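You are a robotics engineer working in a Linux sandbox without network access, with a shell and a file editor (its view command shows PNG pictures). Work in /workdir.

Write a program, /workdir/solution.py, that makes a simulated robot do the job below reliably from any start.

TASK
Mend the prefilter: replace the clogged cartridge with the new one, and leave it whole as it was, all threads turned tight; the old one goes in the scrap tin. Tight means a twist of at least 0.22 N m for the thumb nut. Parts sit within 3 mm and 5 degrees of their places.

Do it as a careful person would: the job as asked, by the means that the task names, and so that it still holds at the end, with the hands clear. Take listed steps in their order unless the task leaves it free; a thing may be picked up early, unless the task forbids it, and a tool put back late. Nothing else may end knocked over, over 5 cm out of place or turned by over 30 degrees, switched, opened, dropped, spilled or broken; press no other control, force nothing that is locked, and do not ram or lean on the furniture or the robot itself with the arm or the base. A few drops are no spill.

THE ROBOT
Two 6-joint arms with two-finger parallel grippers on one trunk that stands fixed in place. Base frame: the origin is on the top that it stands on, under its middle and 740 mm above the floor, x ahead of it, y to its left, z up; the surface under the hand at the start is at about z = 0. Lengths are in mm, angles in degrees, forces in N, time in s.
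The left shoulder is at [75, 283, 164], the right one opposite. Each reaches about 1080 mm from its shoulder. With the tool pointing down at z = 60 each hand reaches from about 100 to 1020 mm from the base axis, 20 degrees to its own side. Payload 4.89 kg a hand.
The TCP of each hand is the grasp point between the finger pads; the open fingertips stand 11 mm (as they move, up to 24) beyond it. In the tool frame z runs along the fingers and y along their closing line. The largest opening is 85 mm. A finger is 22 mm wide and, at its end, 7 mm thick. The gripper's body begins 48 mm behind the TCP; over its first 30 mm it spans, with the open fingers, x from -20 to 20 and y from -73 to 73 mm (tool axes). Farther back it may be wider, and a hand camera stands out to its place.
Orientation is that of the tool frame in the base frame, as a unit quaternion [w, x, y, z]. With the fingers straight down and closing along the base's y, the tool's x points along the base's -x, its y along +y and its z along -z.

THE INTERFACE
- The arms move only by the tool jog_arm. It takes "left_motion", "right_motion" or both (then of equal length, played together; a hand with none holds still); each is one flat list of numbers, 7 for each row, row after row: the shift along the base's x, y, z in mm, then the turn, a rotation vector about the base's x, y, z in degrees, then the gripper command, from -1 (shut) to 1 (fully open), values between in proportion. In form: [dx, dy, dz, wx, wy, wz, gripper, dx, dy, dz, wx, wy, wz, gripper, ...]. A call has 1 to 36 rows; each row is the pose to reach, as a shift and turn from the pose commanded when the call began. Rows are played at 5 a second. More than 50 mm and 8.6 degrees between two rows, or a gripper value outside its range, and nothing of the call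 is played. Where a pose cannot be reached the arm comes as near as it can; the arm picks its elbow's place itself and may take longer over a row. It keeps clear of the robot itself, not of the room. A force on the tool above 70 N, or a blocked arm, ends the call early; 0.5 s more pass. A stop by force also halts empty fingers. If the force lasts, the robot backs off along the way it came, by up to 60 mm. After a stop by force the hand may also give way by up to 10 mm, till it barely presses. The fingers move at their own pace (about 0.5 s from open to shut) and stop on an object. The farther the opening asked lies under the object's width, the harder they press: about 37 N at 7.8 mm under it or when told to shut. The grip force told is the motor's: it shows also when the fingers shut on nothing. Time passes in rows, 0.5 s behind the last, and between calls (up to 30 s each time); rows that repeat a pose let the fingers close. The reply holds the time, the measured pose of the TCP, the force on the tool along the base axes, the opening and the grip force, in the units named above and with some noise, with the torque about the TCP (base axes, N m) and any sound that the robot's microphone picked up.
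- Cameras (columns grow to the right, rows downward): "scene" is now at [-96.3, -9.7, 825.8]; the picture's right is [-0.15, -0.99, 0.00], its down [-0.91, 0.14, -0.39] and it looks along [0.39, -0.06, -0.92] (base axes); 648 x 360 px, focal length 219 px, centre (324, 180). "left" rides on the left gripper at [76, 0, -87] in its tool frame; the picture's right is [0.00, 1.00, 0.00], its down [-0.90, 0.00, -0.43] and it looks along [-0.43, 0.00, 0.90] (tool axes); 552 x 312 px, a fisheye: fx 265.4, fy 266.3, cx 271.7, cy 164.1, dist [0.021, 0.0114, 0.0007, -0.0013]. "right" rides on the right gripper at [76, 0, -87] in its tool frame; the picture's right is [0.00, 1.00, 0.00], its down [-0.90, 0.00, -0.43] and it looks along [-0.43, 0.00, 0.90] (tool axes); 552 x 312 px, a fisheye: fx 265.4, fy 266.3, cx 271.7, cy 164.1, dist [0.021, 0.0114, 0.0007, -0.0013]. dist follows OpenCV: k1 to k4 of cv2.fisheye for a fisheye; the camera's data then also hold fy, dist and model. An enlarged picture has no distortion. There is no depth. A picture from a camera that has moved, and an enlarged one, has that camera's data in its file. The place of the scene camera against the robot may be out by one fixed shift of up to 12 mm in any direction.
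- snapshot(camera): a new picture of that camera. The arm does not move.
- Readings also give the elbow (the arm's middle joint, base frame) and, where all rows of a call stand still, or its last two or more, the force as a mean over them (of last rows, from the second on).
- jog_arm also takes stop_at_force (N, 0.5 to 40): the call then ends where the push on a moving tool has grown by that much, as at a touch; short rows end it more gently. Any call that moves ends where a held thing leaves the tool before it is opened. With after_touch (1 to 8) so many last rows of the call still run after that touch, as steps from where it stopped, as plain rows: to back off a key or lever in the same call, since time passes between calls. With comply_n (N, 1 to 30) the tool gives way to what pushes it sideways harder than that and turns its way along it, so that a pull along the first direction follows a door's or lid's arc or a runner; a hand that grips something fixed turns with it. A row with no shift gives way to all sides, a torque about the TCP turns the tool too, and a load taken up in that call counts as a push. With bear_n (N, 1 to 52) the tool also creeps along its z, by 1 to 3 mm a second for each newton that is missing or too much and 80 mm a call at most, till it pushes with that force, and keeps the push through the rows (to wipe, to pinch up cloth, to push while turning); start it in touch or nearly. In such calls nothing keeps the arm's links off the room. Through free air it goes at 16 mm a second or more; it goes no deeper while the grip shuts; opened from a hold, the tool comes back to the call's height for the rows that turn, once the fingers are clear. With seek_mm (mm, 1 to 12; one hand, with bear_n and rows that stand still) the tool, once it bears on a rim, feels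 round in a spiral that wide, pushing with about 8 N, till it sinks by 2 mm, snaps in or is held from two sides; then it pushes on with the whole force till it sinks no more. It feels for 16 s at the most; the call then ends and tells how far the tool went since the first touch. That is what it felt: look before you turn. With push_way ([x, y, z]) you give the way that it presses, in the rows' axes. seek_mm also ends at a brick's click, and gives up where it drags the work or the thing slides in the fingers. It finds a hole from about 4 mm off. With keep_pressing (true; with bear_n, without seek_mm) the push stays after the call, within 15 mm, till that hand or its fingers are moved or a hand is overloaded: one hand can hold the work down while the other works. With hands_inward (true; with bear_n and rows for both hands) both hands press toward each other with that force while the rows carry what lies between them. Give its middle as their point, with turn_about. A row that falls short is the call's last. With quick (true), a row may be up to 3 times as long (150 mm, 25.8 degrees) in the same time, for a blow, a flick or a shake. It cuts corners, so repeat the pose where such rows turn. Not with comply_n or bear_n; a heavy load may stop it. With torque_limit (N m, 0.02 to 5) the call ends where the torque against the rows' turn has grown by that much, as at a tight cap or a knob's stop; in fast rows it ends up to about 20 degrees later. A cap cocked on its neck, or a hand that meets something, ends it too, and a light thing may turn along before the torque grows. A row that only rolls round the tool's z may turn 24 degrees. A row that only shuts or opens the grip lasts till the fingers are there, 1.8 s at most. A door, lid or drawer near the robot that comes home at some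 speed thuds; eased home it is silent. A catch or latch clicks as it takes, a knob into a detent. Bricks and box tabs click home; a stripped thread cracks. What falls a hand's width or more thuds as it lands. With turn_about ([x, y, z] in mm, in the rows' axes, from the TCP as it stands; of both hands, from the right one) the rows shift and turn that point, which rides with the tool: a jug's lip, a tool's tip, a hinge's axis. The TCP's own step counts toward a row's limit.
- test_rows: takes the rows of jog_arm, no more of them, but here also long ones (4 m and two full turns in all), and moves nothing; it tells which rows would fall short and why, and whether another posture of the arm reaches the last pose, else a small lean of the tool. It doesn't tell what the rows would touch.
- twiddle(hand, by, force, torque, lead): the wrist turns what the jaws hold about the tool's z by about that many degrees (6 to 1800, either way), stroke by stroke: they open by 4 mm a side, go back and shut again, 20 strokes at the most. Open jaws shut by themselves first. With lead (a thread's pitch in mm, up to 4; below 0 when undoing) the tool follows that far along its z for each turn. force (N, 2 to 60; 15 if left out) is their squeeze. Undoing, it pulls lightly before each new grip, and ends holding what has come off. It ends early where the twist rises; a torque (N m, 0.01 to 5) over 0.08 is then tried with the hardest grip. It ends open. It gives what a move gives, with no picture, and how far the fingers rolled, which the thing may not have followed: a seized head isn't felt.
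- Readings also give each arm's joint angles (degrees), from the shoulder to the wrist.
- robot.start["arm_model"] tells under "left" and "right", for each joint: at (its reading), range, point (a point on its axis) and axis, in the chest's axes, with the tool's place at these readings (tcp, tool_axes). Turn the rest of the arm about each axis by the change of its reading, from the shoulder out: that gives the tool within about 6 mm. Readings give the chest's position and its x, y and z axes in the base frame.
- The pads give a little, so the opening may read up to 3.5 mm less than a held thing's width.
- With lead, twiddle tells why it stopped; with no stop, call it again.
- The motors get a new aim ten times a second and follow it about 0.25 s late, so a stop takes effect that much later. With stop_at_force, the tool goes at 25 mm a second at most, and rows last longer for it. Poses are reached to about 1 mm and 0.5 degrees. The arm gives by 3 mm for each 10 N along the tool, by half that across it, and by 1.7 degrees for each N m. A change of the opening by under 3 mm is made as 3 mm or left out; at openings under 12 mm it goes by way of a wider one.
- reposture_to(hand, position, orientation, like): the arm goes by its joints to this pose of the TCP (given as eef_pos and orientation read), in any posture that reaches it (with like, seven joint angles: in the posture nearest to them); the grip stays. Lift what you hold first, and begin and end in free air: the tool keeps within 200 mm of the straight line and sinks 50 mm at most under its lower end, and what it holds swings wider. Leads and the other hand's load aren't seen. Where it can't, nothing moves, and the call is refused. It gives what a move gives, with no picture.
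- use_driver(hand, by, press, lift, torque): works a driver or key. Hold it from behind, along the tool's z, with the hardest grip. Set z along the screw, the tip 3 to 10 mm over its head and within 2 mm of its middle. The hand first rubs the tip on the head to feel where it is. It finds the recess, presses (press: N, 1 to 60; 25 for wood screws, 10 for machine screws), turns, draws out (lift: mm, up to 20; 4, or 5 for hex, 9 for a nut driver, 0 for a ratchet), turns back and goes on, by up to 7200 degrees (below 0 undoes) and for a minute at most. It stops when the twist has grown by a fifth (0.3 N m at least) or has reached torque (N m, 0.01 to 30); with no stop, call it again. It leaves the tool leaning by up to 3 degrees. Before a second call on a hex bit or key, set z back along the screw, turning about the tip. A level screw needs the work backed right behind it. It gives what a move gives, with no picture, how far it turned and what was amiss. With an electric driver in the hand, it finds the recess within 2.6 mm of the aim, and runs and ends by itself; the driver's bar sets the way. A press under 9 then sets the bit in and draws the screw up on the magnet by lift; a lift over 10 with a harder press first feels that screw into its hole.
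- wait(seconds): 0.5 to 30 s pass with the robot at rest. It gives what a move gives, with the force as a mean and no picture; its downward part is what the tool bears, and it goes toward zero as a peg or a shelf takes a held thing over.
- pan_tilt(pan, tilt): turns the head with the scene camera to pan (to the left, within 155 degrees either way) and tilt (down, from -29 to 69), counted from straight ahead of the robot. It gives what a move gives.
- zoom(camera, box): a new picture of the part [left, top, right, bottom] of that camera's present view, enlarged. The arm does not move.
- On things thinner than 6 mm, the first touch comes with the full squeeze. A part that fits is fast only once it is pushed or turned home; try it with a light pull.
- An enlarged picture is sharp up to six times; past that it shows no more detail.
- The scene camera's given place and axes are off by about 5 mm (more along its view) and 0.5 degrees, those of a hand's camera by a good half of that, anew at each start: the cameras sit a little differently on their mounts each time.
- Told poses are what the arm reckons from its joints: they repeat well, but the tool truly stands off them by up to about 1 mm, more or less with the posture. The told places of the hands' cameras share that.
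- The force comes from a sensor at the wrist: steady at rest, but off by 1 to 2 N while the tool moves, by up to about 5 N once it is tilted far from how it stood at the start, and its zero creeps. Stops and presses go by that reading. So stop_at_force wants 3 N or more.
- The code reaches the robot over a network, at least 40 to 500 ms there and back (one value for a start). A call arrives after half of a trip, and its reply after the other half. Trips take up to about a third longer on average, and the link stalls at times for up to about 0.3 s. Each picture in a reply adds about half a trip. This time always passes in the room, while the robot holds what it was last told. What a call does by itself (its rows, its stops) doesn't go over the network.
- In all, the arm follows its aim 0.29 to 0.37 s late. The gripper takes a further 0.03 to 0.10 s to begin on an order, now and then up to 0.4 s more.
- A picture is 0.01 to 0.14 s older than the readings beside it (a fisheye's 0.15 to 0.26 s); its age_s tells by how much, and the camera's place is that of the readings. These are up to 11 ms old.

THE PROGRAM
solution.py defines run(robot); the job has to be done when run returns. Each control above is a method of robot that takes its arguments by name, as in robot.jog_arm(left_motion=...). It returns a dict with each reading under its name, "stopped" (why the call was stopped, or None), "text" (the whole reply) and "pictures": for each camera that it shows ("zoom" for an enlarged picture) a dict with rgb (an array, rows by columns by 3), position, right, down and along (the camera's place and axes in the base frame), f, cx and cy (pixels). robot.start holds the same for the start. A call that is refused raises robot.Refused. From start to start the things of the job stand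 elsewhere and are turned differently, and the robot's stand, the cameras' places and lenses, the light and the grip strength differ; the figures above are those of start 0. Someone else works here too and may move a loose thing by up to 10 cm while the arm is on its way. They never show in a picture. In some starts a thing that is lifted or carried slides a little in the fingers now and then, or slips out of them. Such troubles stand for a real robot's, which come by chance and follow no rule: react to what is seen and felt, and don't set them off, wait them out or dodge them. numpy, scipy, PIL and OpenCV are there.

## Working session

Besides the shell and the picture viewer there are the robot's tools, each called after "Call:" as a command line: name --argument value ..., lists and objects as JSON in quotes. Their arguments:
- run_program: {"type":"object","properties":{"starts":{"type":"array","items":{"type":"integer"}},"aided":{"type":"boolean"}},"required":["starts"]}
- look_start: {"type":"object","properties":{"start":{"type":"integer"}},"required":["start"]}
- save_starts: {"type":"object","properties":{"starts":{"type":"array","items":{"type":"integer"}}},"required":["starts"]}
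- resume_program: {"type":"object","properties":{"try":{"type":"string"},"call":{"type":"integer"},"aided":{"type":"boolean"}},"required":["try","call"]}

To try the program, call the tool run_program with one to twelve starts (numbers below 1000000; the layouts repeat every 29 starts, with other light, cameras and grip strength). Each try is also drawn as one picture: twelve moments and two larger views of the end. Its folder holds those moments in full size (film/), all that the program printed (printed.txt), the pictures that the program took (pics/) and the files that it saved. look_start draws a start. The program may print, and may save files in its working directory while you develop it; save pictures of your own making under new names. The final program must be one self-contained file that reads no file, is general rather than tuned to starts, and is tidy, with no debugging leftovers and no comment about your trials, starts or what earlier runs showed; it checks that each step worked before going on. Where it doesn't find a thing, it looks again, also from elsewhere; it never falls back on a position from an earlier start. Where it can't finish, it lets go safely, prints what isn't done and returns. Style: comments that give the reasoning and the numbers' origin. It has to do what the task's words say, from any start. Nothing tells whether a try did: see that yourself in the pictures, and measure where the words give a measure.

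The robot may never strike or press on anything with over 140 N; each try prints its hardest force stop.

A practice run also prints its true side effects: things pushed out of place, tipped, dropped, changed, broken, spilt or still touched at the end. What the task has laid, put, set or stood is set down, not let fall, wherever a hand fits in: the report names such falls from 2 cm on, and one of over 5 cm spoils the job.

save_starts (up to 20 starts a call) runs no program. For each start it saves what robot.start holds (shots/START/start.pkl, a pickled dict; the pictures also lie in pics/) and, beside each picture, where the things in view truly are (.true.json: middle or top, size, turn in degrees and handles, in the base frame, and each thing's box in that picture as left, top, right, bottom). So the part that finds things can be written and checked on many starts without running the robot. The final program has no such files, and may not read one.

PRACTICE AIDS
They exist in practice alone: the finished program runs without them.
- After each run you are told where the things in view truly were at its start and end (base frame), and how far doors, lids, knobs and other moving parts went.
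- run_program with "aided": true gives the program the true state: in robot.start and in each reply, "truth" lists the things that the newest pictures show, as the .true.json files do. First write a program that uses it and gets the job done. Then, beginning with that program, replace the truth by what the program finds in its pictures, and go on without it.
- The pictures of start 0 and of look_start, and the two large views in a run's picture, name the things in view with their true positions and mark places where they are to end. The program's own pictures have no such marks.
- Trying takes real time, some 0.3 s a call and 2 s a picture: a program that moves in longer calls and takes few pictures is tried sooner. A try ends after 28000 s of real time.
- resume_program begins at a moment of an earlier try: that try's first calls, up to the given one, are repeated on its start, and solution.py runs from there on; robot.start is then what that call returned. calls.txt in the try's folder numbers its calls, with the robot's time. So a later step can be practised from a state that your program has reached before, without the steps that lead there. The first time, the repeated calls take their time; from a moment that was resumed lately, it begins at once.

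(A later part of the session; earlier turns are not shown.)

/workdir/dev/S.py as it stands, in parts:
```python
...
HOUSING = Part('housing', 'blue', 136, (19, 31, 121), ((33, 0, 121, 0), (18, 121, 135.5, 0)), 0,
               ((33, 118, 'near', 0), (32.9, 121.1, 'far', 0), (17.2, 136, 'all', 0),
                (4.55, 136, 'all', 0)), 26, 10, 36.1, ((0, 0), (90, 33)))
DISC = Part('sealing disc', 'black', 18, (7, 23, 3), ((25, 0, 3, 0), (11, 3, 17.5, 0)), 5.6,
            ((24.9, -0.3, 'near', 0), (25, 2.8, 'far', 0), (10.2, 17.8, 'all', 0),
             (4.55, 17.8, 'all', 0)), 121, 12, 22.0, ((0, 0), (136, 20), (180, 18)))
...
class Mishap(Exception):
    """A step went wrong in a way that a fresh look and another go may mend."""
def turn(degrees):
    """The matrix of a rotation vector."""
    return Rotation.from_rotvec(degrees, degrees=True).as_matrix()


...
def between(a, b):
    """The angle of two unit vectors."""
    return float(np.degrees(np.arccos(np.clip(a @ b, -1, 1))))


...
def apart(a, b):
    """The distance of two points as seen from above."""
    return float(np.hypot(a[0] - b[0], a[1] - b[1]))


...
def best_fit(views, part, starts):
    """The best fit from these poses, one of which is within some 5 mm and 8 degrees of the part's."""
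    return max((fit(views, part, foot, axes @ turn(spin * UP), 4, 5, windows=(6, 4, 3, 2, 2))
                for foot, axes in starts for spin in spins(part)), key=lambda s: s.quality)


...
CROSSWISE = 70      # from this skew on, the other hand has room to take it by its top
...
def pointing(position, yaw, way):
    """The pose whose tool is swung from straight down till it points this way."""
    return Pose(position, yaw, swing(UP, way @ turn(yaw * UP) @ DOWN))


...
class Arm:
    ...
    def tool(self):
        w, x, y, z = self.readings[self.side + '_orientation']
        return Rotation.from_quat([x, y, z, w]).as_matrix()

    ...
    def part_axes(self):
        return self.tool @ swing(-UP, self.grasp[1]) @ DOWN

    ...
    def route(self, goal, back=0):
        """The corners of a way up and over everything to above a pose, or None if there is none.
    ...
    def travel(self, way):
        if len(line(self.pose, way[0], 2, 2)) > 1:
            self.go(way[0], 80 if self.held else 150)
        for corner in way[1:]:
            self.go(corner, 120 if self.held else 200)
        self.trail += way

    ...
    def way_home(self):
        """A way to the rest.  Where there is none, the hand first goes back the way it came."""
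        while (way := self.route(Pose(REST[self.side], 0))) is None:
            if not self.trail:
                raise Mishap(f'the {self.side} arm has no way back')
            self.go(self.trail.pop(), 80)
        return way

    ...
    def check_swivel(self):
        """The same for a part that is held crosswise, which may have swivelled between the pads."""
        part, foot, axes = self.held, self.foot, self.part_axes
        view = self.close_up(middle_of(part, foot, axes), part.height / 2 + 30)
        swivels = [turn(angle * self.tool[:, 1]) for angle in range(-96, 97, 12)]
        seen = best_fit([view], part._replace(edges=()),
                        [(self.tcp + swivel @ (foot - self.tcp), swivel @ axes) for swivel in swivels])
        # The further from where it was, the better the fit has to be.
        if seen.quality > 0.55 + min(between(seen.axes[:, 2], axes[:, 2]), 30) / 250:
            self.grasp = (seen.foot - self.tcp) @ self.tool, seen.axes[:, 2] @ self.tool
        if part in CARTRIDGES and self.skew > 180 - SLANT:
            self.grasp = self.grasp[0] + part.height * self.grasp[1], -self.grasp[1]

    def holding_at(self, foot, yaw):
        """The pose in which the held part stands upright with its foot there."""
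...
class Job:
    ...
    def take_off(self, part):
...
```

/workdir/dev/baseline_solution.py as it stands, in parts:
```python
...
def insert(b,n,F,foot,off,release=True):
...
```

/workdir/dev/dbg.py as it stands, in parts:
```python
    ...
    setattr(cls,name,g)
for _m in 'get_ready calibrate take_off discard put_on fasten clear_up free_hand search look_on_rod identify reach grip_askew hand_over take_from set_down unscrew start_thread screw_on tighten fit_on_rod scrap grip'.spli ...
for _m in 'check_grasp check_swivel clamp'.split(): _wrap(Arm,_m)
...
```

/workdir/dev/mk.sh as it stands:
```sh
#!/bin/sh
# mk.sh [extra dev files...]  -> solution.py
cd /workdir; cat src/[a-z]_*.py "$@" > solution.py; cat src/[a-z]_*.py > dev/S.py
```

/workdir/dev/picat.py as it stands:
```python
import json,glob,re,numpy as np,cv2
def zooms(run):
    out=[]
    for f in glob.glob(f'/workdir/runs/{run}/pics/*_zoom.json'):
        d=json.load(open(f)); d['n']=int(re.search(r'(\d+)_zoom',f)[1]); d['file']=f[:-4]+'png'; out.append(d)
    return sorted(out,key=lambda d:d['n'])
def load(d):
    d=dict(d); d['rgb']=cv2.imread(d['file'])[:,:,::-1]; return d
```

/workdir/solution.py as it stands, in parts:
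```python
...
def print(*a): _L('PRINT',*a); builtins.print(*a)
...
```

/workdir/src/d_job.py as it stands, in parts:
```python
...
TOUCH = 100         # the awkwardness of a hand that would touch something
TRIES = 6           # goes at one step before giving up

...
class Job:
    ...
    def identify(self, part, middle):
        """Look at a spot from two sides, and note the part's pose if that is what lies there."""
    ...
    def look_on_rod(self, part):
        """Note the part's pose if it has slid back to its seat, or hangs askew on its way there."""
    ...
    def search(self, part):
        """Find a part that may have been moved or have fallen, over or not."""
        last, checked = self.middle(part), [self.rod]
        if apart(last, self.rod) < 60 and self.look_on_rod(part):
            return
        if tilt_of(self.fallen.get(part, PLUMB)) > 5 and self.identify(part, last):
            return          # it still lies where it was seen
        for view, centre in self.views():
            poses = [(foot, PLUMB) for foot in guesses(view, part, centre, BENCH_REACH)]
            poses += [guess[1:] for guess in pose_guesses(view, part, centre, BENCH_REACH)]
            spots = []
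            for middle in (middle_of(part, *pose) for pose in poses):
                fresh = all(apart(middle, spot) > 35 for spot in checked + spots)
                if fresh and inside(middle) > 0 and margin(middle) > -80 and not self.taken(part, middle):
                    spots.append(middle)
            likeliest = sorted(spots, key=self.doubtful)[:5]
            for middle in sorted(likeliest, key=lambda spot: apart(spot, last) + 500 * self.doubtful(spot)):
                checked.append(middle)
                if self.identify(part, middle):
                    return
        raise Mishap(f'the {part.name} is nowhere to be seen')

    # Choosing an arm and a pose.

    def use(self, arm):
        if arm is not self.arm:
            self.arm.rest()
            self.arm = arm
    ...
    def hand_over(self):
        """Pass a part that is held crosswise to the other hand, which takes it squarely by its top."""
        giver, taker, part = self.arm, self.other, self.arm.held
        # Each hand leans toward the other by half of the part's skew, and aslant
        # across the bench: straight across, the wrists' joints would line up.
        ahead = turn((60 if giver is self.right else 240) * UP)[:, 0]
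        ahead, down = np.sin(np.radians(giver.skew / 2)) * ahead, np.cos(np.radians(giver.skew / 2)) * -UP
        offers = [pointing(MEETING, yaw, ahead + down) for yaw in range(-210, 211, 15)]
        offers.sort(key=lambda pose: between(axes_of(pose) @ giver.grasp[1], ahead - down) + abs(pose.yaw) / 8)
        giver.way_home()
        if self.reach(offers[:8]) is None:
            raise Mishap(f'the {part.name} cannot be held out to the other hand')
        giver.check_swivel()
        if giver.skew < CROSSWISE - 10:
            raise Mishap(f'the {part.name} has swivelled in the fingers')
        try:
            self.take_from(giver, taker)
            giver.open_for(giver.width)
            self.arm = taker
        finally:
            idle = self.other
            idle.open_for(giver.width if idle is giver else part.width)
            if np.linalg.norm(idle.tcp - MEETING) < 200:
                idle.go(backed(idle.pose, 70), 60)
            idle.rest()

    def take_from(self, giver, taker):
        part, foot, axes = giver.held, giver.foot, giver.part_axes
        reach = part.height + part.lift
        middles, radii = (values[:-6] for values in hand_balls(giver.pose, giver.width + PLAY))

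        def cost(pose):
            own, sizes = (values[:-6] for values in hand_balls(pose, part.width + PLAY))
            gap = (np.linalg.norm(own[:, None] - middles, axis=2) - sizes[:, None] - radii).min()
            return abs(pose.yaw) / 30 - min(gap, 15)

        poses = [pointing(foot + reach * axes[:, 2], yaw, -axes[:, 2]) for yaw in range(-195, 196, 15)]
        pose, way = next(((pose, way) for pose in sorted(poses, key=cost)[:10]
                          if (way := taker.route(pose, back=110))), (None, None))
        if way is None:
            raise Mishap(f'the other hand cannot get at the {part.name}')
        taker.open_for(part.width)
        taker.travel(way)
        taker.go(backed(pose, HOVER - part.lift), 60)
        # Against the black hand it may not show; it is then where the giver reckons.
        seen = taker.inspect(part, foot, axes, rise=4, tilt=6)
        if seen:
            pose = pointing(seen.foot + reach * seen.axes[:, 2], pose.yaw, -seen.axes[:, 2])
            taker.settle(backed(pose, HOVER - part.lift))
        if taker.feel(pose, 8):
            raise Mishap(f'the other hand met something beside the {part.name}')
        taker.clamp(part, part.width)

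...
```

View /tmp/a.png

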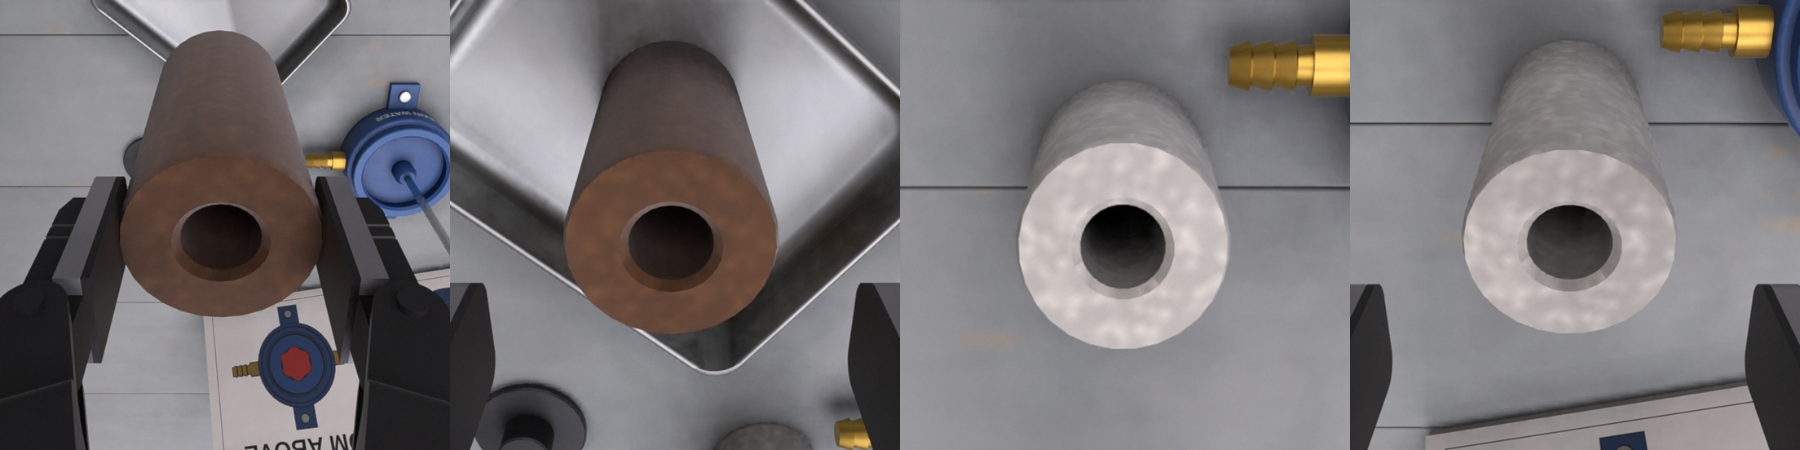

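```bash
cd /workdir && python -c "
import sys; sys.path.insert(0,'dev')
from picat import *
z=zooms('038_start244')
sel=[d for d in z if d['n'] in (316,320,321,374)]
cv2.imwrite('/tmp/a.png',np.hstack([cv2.resize(cv2.imread(d['file']),(400,400)) for d in sel]))
"
```

```text
(no output)
```

View /tmp/a.png

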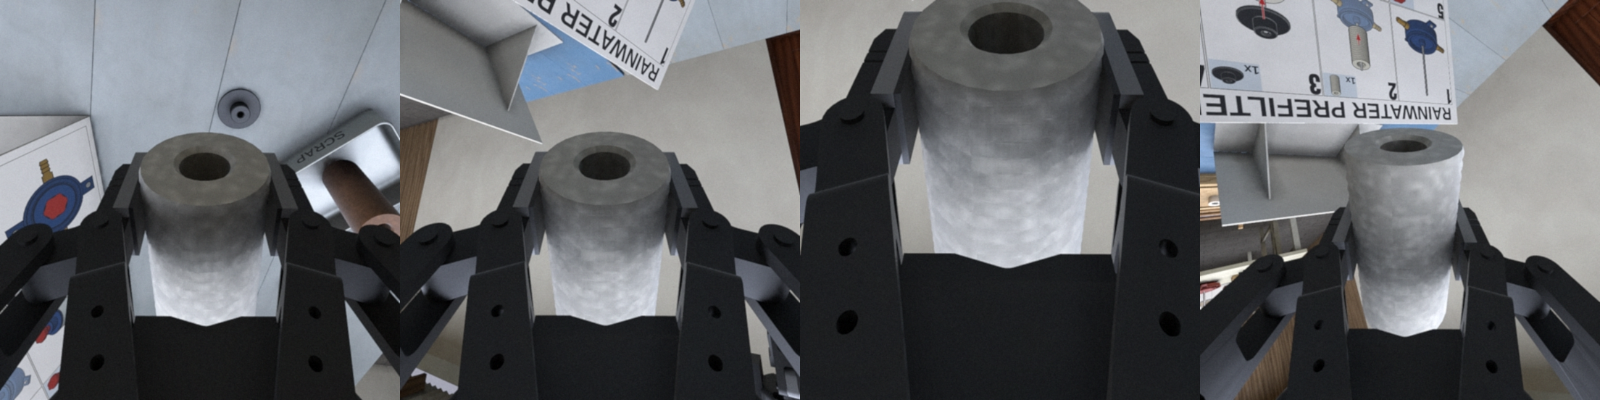

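```bash
cd /workdir && grep -h "swivel mid" runs/03[0-8]_*/log.txt | awk '{for(i=1;i<=NF;i++) if($i=="skew"){s=$(i+1)}; if(s<80||s>100) print}' | sed 's/  */ /g' | cut -c1-150 | head -30; grep -h "swivel mid" runs/03[0-8]_*/log.txt | wc -l
```

```text
[1130 #523] swivel mid [ 35.6 160. 203.4] tilt 176 skew 176 q 0.86 ([35.0, 160.0, 205.0], 194.0, 137.0, 179)
[1138 #526] swivel mid [514.2 36.7 428.6] tilt 90 skew 175 q 0.89 ([514.0, 39.0, 430.0], 406.0, 149.0, 92)
[572 #310] swivel mid [282. -16.2 202.7] tilt 175 skew 175 q 0.89 ([280.0, -16.0, 205.0], 194.0, -103.0, 180)
[578 #313] swivel mid [512.8 34.3 428.4] tilt 90 skew 175 q 0.88 ([513.0, 37.0, 429.0], 405.0, -36.0, 92)
[692 #354] swivel mid [322.9 211.8 203.4] tilt 175 skew 175 q 0.90 ([321.0, 212.0, 205.0], 194.0, 104.0, 180)
[698 #357] swivel mid [514. 34.9 428.7] tilt 91 skew 175 q 0.89 ([514.0, 38.0, 430.0], 402.0, 148.0, 93)
[926 #428] swivel mid [308.2 -72.2 226.4] tilt 79 skew 79 q 0.41 ([284.0, -89.0, 171.0], 115.0, -14.0, 161)
[934 #430] swivel mid [514.8 41.6 442.1] tilt 39 skew 79 q 0.47 ([509.0, 33.0, 380.0], 323.0, -168.0, 160)
[957 #3] swivel mid [514.6 41.7 442. ] tilt 40 skew 79 q 0.51 ([509.0, 33.0, 380.0], 323.0, -168.0, 160)
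[690 #354] swivel mid [175.8 -44.1 202.8] tilt 176 skew 176 q 0.89 ([174.0, -44.0, 205.0], 194.0, 6.0, 180)
[700 #357] swivel mid [519.4 45.1 429.8] tilt 106 skew 156 q 0.57 ([518.0, 43.0, 429.0], 402.0, -30.0, 91)
[798 #388] swivel mid [161.8 -47.9 202.4] tilt 176 skew 176 q 0.90 ([160.0, -48.0, 205.0], 194.0, 9.0, 180)
[808 #391] swivel mid [513.2 34.3 427.8] tilt 89 skew 176 q 0.88 ([513.0, 37.0, 428.0], 403.0, -23.0, 92)
[645 #315] swivel mid [407.3 -85.2 202.1] tilt 176 skew 176 q 0.87 ([406.0, -85.0, 205.0], 194.0, -134.0, 180)
[654 #318] swivel mid [512.5 33.4 428.6] tilt 90 skew 175 q 0.86 ([512.0, 36.0, 430.0], 407.0, 157.0, 92)
[799 #427] swivel mid [441.7 455.8 203. ] tilt 176 skew 176 q 0.92 ([441.0, 456.0, 205.0], 194.0, 74.0, 180)
[808 #430] swivel mid [511.8 34.3 428.9] tilt 90 skew 176 q 0.87 ([512.0, 37.0, 429.0], 406.0, 141.0, 92)
[484 #266] swivel mid [388.8 73.5 202.1] tilt 117 skew 129 q 0.60 ([394.0, 85.0, 222.0], 188.0, -9.0, 92)
[490 #269] swivel mid [536.7 80.7 458.5] tilt 38 skew 103 q 0.78 ([537.0, 79.0, 457.0], 403.0, -19.0, 39)
[541 #298] swivel mid [367.9 -41.3 226.1] tilt 89 skew 75 q 0.65 ([366.0, -41.0, 227.0], 188.0, -172.0, 90)
[547 #301] swivel mid [517.5 46. 435.3] tilt 38 skew 76 q 0.69 ([517.0, 46.0, 435.0], 359.0, 144.0, 39)
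[581 #338] swivel mid [354. 162.6 203.7] tilt 176 skew 176 q 0.88 ([353.0, 163.0, 206.0], 195.0, 167.0, 180)
[589 #341] swivel mid [512.5 35.4 429.7] tilt 91 skew 176 q 0.89 ([512.0, 38.0, 430.0], 406.0, 151.0, 93)
[447 #252] swivel mid [520.4 51.6 457. ] tilt 10 skew 35 q 0.75 ([531.0, 71.0, 450.0], 393.0, -162.0, 135)
68
```

```bash
cd /workdir && cp -r src old/src_v4 && python - <<'EOF'
from dev.sub import *
sub(C, """        swivels = [turn(angle * self.tool[:, 1]) for angle in range(-96, 97, 12)]
        seen = best_fit([view], part._replace(edges=()),
                        [(self.tcp + swivel @ (foot - self.tcp), swivel @ axes) for swivel in swivels])
        # The further from where it was, the better the fit has to be.
        if seen.quality > 0.55 + min(between(seen.axes[:, 2], axes[:, 2]), 30) / 250:
""", """        swivels = [turn(angle * self.tool[:, 1]) for angle in range(-96, 97, 12)]
        starts = [(self.tcp + swivel @ (foot - self.tcp), swivel @ axes) for swivel in swivels]

        def merit(seen):
            # The fingers hide much of it: the further it has moved, the better the fit has to be.
            return seen.quality - min(between(seen.axes[:, 2], axes[:, 2]), 30) / 200

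        seen = max((best_fit([view], part._replace(edges=()), [start]) for start in starts), key=merit)
        if merit(seen) > 0.55:
""")
sub(D, """        if apart(last, self.rod) < 60 and self.look_on_rod(part):
            return
""", """        by_rod = apart(last, self.rod) < 60
        if by_rod and self.look_on_rod(part):
            return
""")
sub(D, """                if self.identify(part, middle):
                    return
        raise Mishap(f'the {part.name} is nowhere to be seen')
""", """                if self.identify(part, middle):
                    return
            # The hand goes on for a moment after a part has left it.
            if not by_rod and apart(last, self.rod) < 150:
                by_rod = True
                if self.look_on_rod(part):
                    return
        raise Mishap(f'the {part.name} is nowhere to be seen')
""")
sub(D, """        giver.way_home()
        if self.reach(offers[:8]) is None:
            raise Mishap(f'the {part.name} cannot be held out to the other hand')
        giver.check_swivel()
        if giver.skew < CROSSWISE - 10:
            raise Mishap(f'the {part.name} has swivelled in the fingers')
        try:
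            self.take_from(giver, taker)
""", """        giver.way_home()
        for way in filter(None, map(giver.route, offers[:8])):
            giver.travel(way)
            giver.check_swivel()
            if giver.skew < CROSSWISE - 10:
                raise Mishap(f'the {part.name} has swivelled in the fingers')
            if plan := self.way_to_take(giver, taker):
                break
        else:
            raise Mishap(f'the other hand cannot get at the {part.name}')
        try:
            self.take_from(giver, taker, *plan)
""")
sub(D, """    def take_from(self, giver, taker):
        part, foot, axes = giver.held, giver.foot, giver.part_axes
        reach = part.height + part.lift
        middles""", """    def way_to_take(self, giver, taker):
        \"\"\"The pose that takes the part with the most room between the hands, and the way there.\"\"\"
        part, axis = giver.held, giver.part_axes[:, 2]
        middles""")
sub(D, """        poses = [pointing(foot + reach * axes[:, 2], yaw, -axes[:, 2]) for yaw in range(-195, 196, 15)]
        pose, way = next(((pose, way) for pose in sorted(poses, key=cost)[:10]
                          if (way := taker.route(pose, back=110))), (None, None))
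        if way is None:
            raise Mishap(f'the other hand cannot get at the {part.name}')
        taker.open_for""", """        point = giver.foot + (part.height + part.lift) * axis
        poses = sorted((pointing(point, yaw, -axis) for yaw in range(-195, 196, 15)), key=cost)
        return next(((pose, way) for pose in poses[:10] if (way := taker.route(pose, back=110))), None)

    def take_from(self, giver, taker, pose, way):
        part, foot, axes = giver.held, giver.foot, giver.part_axes
        reach = part.height + part.lift
        taker.open_for""")
sub(D, "TRIES = 6 ", "TRIES = 8 ")
EOF
grep -n "def hand_over" -A62 src/d_job.py; cat dev/c4.py dev/x4.py
```

```text
468:    def hand_over(self):
469-        """Pass a part that is held crosswise to the other hand, which takes it squarely by its top."""
470-        giver, taker, part = self.arm, self.other, self.arm.held
471-        # Each hand leans toward the other by half of the part's skew, and aslant
472-        # across the bench: straight across, the wrists' joints would line up.
473-        ahead = turn((60 if giver is self.right else 240) * UP)[:, 0]
474-        ahead, down = np.sin(np.radians(giver.skew / 2)) * ahead, np.cos(np.radians(giver.skew / 2)) * -UP
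475-        offers = [pointing(MEETING, yaw, ahead + down) for yaw in range(-210, 211, 15)]
476-        offers.sort(key=lambda pose: between(axes_of(pose) @ giver.grasp[1], ahead - down) + abs(pose.yaw) / 8)
477-        giver.way_home()
478-        for way in filter(None, map(giver.route, offers[:8])):
479-            giver.travel(way)
480-            giver.check_swivel()
481-            if giver.skew < CROSSWISE - 10:
482-                raise Mishap(f'the {part.name} has swivelled in the fingers')
483-            if plan := self.way_to_take(giver, taker):
484-                break
485-        else:
486-            raise Mishap(f'the other hand cannot get at the {part.name}')
487-        try:
488-            self.take_from(giver, taker, *plan)
489-            giver.open_for(giver.width)
490-            self.arm = taker
491-        finally:
492-            idle = self.other
493-            idle.open_for(giver.width if idle is giver else part.width)
494-            if np.linalg.norm(idle.tcp - MEETING) < 200:
495-                idle.go(backed(idle.pose, 70), 60)
496-            idle.rest()
497-
498-    def way_to_take(self, giver, taker):
499-        """The pose that takes the part with the most room between the hands, and the way there."""
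500-        part, axis = giver.held, giver.part_axes[:, 2]
501-        middles, radii = (values[:-6] for values in hand_balls(giver.pose, giver.width + PLAY))
502-
503-        def cost(pose):
504-            own, sizes = (values[:-6] for values in hand_balls(pose, part.width + PLAY))
505-            gap = (np.linalg.norm(own[:, None] - middles, axis=2) - sizes[:, None] - radii).min()
506-            return abs(pose.yaw) / 30 - min(gap, 15)
507-
508-        point = giver.foot + (part.height + part.lift) * axis
509-        poses = sorted((pointing(point, yaw, -axis) for yaw in range(-195, 196, 15)), key=cost)
510-        return next(((pose, way) for pose in poses[:10] if (way := taker.route(pose, back=110))), None)
511-
512-    def take_from(self, giver, taker, pose, way):
513-        part, foot, axes = giver.held, giver.foot, giver.part_axes
514-        reach = part.height + part.lift
515-        taker.open_for(part.width)
516-        taker.travel(way)
517-        taker.go(backed(pose, HOVER - part.lift), 60)
518-        # Against the black hand it may not show; it is then where the giver reckons.
519-        seen = taker.inspect(part, foot, axes, rise=4, tilt=6)
520-        if seen:
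521-            pose = pointing(seen.foot + reach * seen.axes[:, 2], pose.yaw, -seen.axes[:, 2])
522-            taker.settle(backed(pose, HOVER - part.lift))
523-        if taker.feel(pose, 8):
524-            raise Mishap(f'the other hand met something beside the {part.name}')
525-        taker.clamp(part, part.width)
526-
527-    # Putting down.
528-
529-    def let_go(self):
530-        """Open the fingers, back off and see that the part stands."""
_STATE='/workdir/runs/035_start215/state_483.pkl'
def _s(j):
    j.clear_up()
_STEPS=[_s]
_fh3=Job.free_hand
def _fh4(self):
    if self.arm.held and self.arm.skew>45: self.arm.check_swivel()
    return _fh3(self)
Job.free_hand=_fh4

# ---- dev: resume from a saved state (_STATE, _STEPS from config)
def _load(robot):
    job=Job(robot); _J[0]=job; P={p.name:p for p in (NUT,HOUSING,DISC,OLD,NEW)}
    def dec(x):
        if type(x) is tuple and len(x)==2 and isinstance(x[0],str): return P[x[1]] if x[0]=='PART' else Pose(*x[1])
        if isinstance(x,dict): return {dec(k):dec(v) for k,v in x.items()}
        if isinstance(x,list): return [dec(v) for v in x]
        return x
    st=dec(_STATE if isinstance(_STATE,dict) else pickle.load(open(_STATE,'rb')))
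    vars(job).update(st['job']); vars(job.left).update(st['left']); vars(job.right).update(st['right']); job.arm=getattr(job,st['arm'])
    return job
def run(robot):
    job=_load(_Rb(robot)); first=[1]
    for s in _STEPS:
        def step():
            if first: first.pop(); raise Mishap('resumed')
            s(job)
        if not job.persist(step): print('FAILED'); break
    job.persist(job.stand_back); print('END')
```

```bash
cd /workdir && python - <<'EOF'
from dev.sub import *
sub(D, """        by_rod = apart(last, self.rod) < 60
        if by_rod and self.look_on_rod(part):
            return
""", """        if apart(last, self.rod) < 60 and self.look_on_rod(part):
            return
""")
sub(D, """            # The hand goes on for a moment after a part has left it.
            if not by_rod and apart(last, self.rod) < 150:
                by_rod = True
                if self.look_on_rod(part):
                    return
        raise Mishap(f'the {part.name} is nowhere to be seen')
""", """        # The hand goes on for a moment after a part has left it, so it may be on the rod after all.
        if not self.look_on_rod(part):
            raise Mishap(f'the {part.name} is nowhere to be seen')
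""")
EOF
cat > dev/c4.py <<'EOF'
_STATE='/workdir/runs/038_start255/state_167.pkl'
_STEPS=[lambda j:j.take_off(HOUSING), lambda j:j.take_off(DISC)]
EOF
sed -i 's/ hand_over take_from / hand_over /' dev/dbg.py
dev/mk.sh dev/dbg.py dev/c4.py dev/x4.py
```

```text
(no output)
```

Call:
resume_program --try "038_start255" --call 167 --aided true

```text
start 255: the program ran to its end; ended at 736 s after 190 calls; force stops 0; side effects: none; picture: runs/039_start255/film.png
truly, at the start (base frame, mm): new cartridge middle [232.0, -25.0, 48.0], turned 103.0 degrees; sealing disc middle [340.0, 120.0, 130.0], turned -90.0 degrees; filter housing middle [340.0, 120.0, 94.0], turned -90.0 degrees; thumb nut middle [340.0, 120.0, 173.0], turned -90.0 degrees; clogged cartridge middle [340.0, 120.0, 74.0], turned -90.0 degrees; scrap top [302.0, -212.0, 4.0], turned -76.0 degrees; leaflet middle [569.0, 20.0, 133.0], turned -81.0 degrees; scrap tin middle [302.0, -212.0, 18.0], turned -76.0 degrees
truly, at the end (base frame, mm): new cartridge middle [232.0, -25.0, 48.0], turned 103.0 degrees; sealing disc middle [432.0, -128.0, 9.0], turned -60.0 degrees; filter housing middle [156.0, 103.0, 68.0], turned -66.0 degrees; thumb nut middle [389.0, -44.0, 11.0], turned -123.0 degrees; clogged cartridge middle [341.0, 120.0, 74.0], turned -90.0 degrees; scrap top [302.0, -212.0, 4.0], turned -76.0 degrees
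Mishap: resumed.
END
```

```bash
cd /workdir && dev/mk.sh && python - <<'EOF'
import ast,re,collections
src=open('solution.py').read(); tree=ast.parse(src)
words=collections.Counter(re.findall(r'[A-Za-z_]\w*',re.sub(r'#.*','',src)))
for n in ast.walk(tree):
    if isinstance(n,(ast.FunctionDef,ast.ClassDef)) and words[n.name]<2: print('unused def',n.name)
for n in tree.body:
    if isinstance(n,ast.Assign):
        for t in ast.walk(n.targets[0]):
            if isinstance(t,ast.Name) and words[t.id]<2: print('unused const',t.id)
for f in ast.walk(tree):
    if isinstance(f,ast.FunctionDef):
        st={x.id for x in ast.walk(f) if isinstance(x,ast.Name) and isinstance(x.ctx,ast.Store)}|{a.arg for a in f.args.args}
        ld={x.id for x in ast.walk(f) if isinstance(x,ast.Name) and isinstance(x.ctx,ast.Load)}
        if st-ld-{'_','self'}: print(f.name,'unused',st-ld-{'_','self'})
L=src.split('\n'); print(len(L), collections.Counter(len(l)//5*5 for l in L if len(l)>=100))
for i,l in enumerate(L):
    if len(l)>105: print(i+1,len(l),l.strip()[:130])
EOF
```

```text
1730 Counter({100: 35, 105: 21, 110: 4})
499 111 middle = at_height(middle_of(part, first.foot, first.axes), middle_of(part, rough_foot, rough_axes)[2])
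510 106 middle, axes = middle_of(part, foot, axes), turn(heading * UP) @ turn([0, tilt_of(rough_axes), 0])
572 106 (0, half + 10, -8, 11), (0, half / 2 + 32, -35, 20), (0, 45, -63, 22))]                    # links
790 107 poses = [pose for start, end in zip(corners, corners[1:]) for pose in line(start, end, 70, 30)]
843 109 self.play([float(number) for grip in grips + [self.grip] * 2 for number in (0, 0, 0, 0, 0, 0, grip)])
986 107 return inside(middle) > 0 and margin(middle) > -80 and not in_base and not self.taken(part, middle)
998 106 things = [(*self.rod[:2], radius, height) for radius, height in ((46, 34), (66, 6), (4, ROD_TOP))]
1003 106 things.append((*middle[:2] + turn(yaw * UP)[:2, :2] @ (point * TIN_SIZE / 2), 3, TIN_RIM))
1018 108 picture = self.arm.call('zoom', camera='scene', box=[int(edge) for edge in box])['pictures']['zoom']
1122 106 if fresh and inside(middle) > 0 and margin(middle) > -80 and not self.taken(part, middle):
1125 108 for middle in sorted(likeliest, key=lambda spot: apart(spot, last) + 500 * self.doubtful(spot)):
1147 113 np.linalg.norm(pose.position - bad.position) < 25 and np.trace(axes_of(pose).T @ axes_of(bad)) > 2.85
1176 107 things = things[np.linalg.norm(things[:, :2] - foot[:2], axis=1) > 12]     # not the stack it is in
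1178 108 ranked = sorted(((self.awkwardness(pose, part.width, things), pose) for pose in poses), key=cost_of)
1182 107 """Poses that grip a part askew, each after its cost: by its top, or crosswise round its widest."""
1192 111 heights, bite, width, fee = [part.height + part.lift + 8 - TIPS], 8, part.width, skew ** 2 / 40
1207 107 for height, aside in product(heights, (0, 6, -6, 15, -15)[:5 if top - bottom > 50 else 3]):
1264 106 x, y, *shift = np.linalg.lstsq(matrix, np.concatenate([s.foot for s in sightings]), rcond=None)[0]
1362 106 ahead, down = np.sin(np.radians(giver.skew / 2)) * ahead, np.cos(np.radians(giver.skew / 2)) * -UP
1364 111 offers.sort(key=lambda pose: between(axes_of(pose) @ giver.grasp[1], ahead - down) + abs(pose.yaw) / 8)
1460 109 if free[k] and self.suits(arm, spots[k]) and arm.leeway(Pose(spots[k] + TRAVEL * UP, 0)) > 5]
1729 109 print('Not done: ' + '; '.join(name for name, _ in steps) + '.' if steps else 'The prefilter is mended.')
```

```bash
cd /workdir && for f in src/*.py; do awk -v f=$(basename $f | cut -c1) 'length>100{print f":"NR": "$0}' $f; done
```

```text
b:206:     return np.c_[edge, way][{'all': facing > -2, 'near': facing > 0.05, 'far': facing < -0.05}[side]]
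b:214:                        for angle in angles for z in np.arange(bottom + step, top - 2, step)], (-1, 6))
b:358:             found.append((score.max(), at_height(peak(score, cells), middle[2]) - axes @ core, axes))
b:378:     """The best fit from these poses, one of which is within some 5 mm and 8 degrees of the part's."""
b:392:         middle = at_height(middle_of(part, first.foot, first.axes), middle_of(part, rough_foot, rough_axes)[2])
b:400:     quality *= np.exp(-(height / (10 + part.height / 2 if height < 0 else 80)) ** 2 - (tilt / 50) ** 2)
b:403:         middle, axes = middle_of(part, foot, axes), turn(heading * UP) @ turn([0, tilt_of(rough_axes), 0])
c:59:         (6, half + 4, 18, 4), (-6, half + 4, 18, 4), (6, half + 5, 6, 5), (-6, half + 5, 6, 5),    # pads
c:60:         (0, half + 10, -8, 11), (0, half / 2 + 32, -35, 20), (0, 45, -63, 22))]                    # links
c:61:     balls += [(0, 0, -68, 20), (0, 0, -120, 45), (0, 0, -180, 45), (76, 0, -87, 32)]   # body, camera
c:132:         return self.readings[self.side + '_joint angles'][index] * (1 if self.side == 'left' else -1)
c:155:         return max(24, self.tcp[2] - lowest(self.held, self.foot, self.part_axes)) if self.held else 24
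c:278:             poses = [pose for start, end in zip(corners, corners[1:]) for pose in line(start, end, 70, 30)]
c:331:         self.play([float(number) for grip in grips + [self.grip] * 2 for number in (0, 0, 0, 0, 0, 0, grip)])
c:353:         """See how the part sits in the fingers now, for it may have slid.  Tells whether it shows."""
c:370:         seen = max((best_fit([view], part._replace(edges=()), [start]) for start in starts), key=merit)
d:28:     """How far each point is outside the nearest of these upright cylinders: x, y, radius, height."""
d:90:         """Whether the part can be there.  The filter's base and the robot itself look like parts too."""
d:94:         return inside(middle) > 0 and margin(middle) > -80 and not in_base and not self.taken(part, middle)
d:106:         things = [(*self.rod[:2], radius, height) for radius, height in ((46, 34), (66, 6), (4, ROD_TOP))]
d:111:                 things.append((*middle[:2] + turn(yaw * UP)[:2, :2] @ (point * TIN_SIZE / 2), 3, TIN_RIM))
d:124:         corners = view.project(BENCH + np.array([[x, y, 0] for x in (-260, 290) for y in (-400, 400)]))
d:125:         box = np.r_[np.maximum(corners.min(0), 0), np.minimum(corners.max(0), view.log.shape[1::-1])]
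d:126:         picture = self.arm.call('zoom', camera='scene', box=[int(edge) for edge in box])['pictures']['zoom']
d:159:                 # The height tells a part from its picture in the leaflet, and its head from its foot.
d:193:             needed = 0.7 if self.doubtful(middle_of(part, foot, axes)) else 0.62 if part is NEW else 0.48
d:210:         seen = best_fit(views, part, [(seat + rise * UP, axes) for rise in (6, 26) for axes in tilts])
d:230:                 if fresh and inside(middle) > 0 and margin(middle) > -80 and not self.taken(part, middle):
d:233:             for middle in sorted(likeliest, key=lambda spot: apart(spot, last) + 500 * self.doubtful(spot)):
d:249:         """Far back is beside the leaflet, and the arm from the other side would come down on that."""
d:255:             np.linalg.norm(pose.position - bad.position) < 25 and np.trace(axes_of(pose).T @ axes_of(bad)) > 2.85
d:258:             suited = [arm for arm in (self.arm, self.other) if self.suits(arm, poses[first].position)]
d:284:         things = things[np.linalg.norm(things[:, :2] - foot[:2], axis=1) > 12]     # not the stack it is in
d:286:         ranked = sorted(((self.awkwardness(pose, part.width, things), pose) for pose in poses), key=cost_of)
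d:290:         """Poses that grip a part askew, each after its cost: by its top, or crosswise round its widest."""
d:299:                 # The pads' last 8 mm take the top; it is then stood up with the hand leaning by skew.
d:300:                 heights, bite, width, fee = [part.height + part.lift + 8 - TIPS], 8, part.width, skew ** 2 / 40
d:315:                 for height, aside in product(heights, (0, 6, -6, 15, -15)[:5 if top - bottom > 50 else 3]):
d:328:                     ranked.append((cost + 5, pose._replace(yaw=pose.yaw - np.copysign(360, pose.yaw))))
d:372:         x, y, *shift = np.linalg.lstsq(matrix, np.concatenate([s.foot for s in sightings]), rcond=None)[0]
d:465:         """Pass a part that is held crosswise to the other hand, which takes it squarely by its top."""
d:470:         ahead, down = np.sin(np.radians(giver.skew / 2)) * ahead, np.cos(np.radians(giver.skew / 2)) * -UP
d:472:         offers.sort(key=lambda pose: between(axes_of(pose) @ giver.grasp[1], ahead - down) + abs(pose.yaw) / 8)
d:506:         return next(((pose, way) for pose in poses[:10] if (way := taker.route(pose, back=110))), None)
d:553:         things = np.vstack([self.obstacles(part), (*self.rod[:2], 80, 0), (*self.tin[0][:2], 60, 0)])
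d:554:         return (np.linalg.norm(spots[..., None, :2] - things[:, :2], axis=-1) - things[:, 2]).min(-1)
d:568:                 if free[k] and self.suits(arm, spots[k]) and arm.leeway(Pose(spots[k] + TRAVEL * UP, 0)) > 5]
d:571:             cost, yaw = min((self.awkwardness(arm.holding_at(spots[k], yaw), arm.width, things), yaw)
d:591:                 for offset in sorted(offsets, key=np.linalg.norm) for hand in (0, -70, 70, -135, 135)]
d:653:         arm.settle(Pose(at_height(arm.rod, self.places[NUT][2] + NUT.height + NUT.lift), arm.pose.yaw))
d:837:     print('Not done: ' + '; '.join(name for name, _ in steps) + '.' if steps else 'The prefilter is mended.')
```

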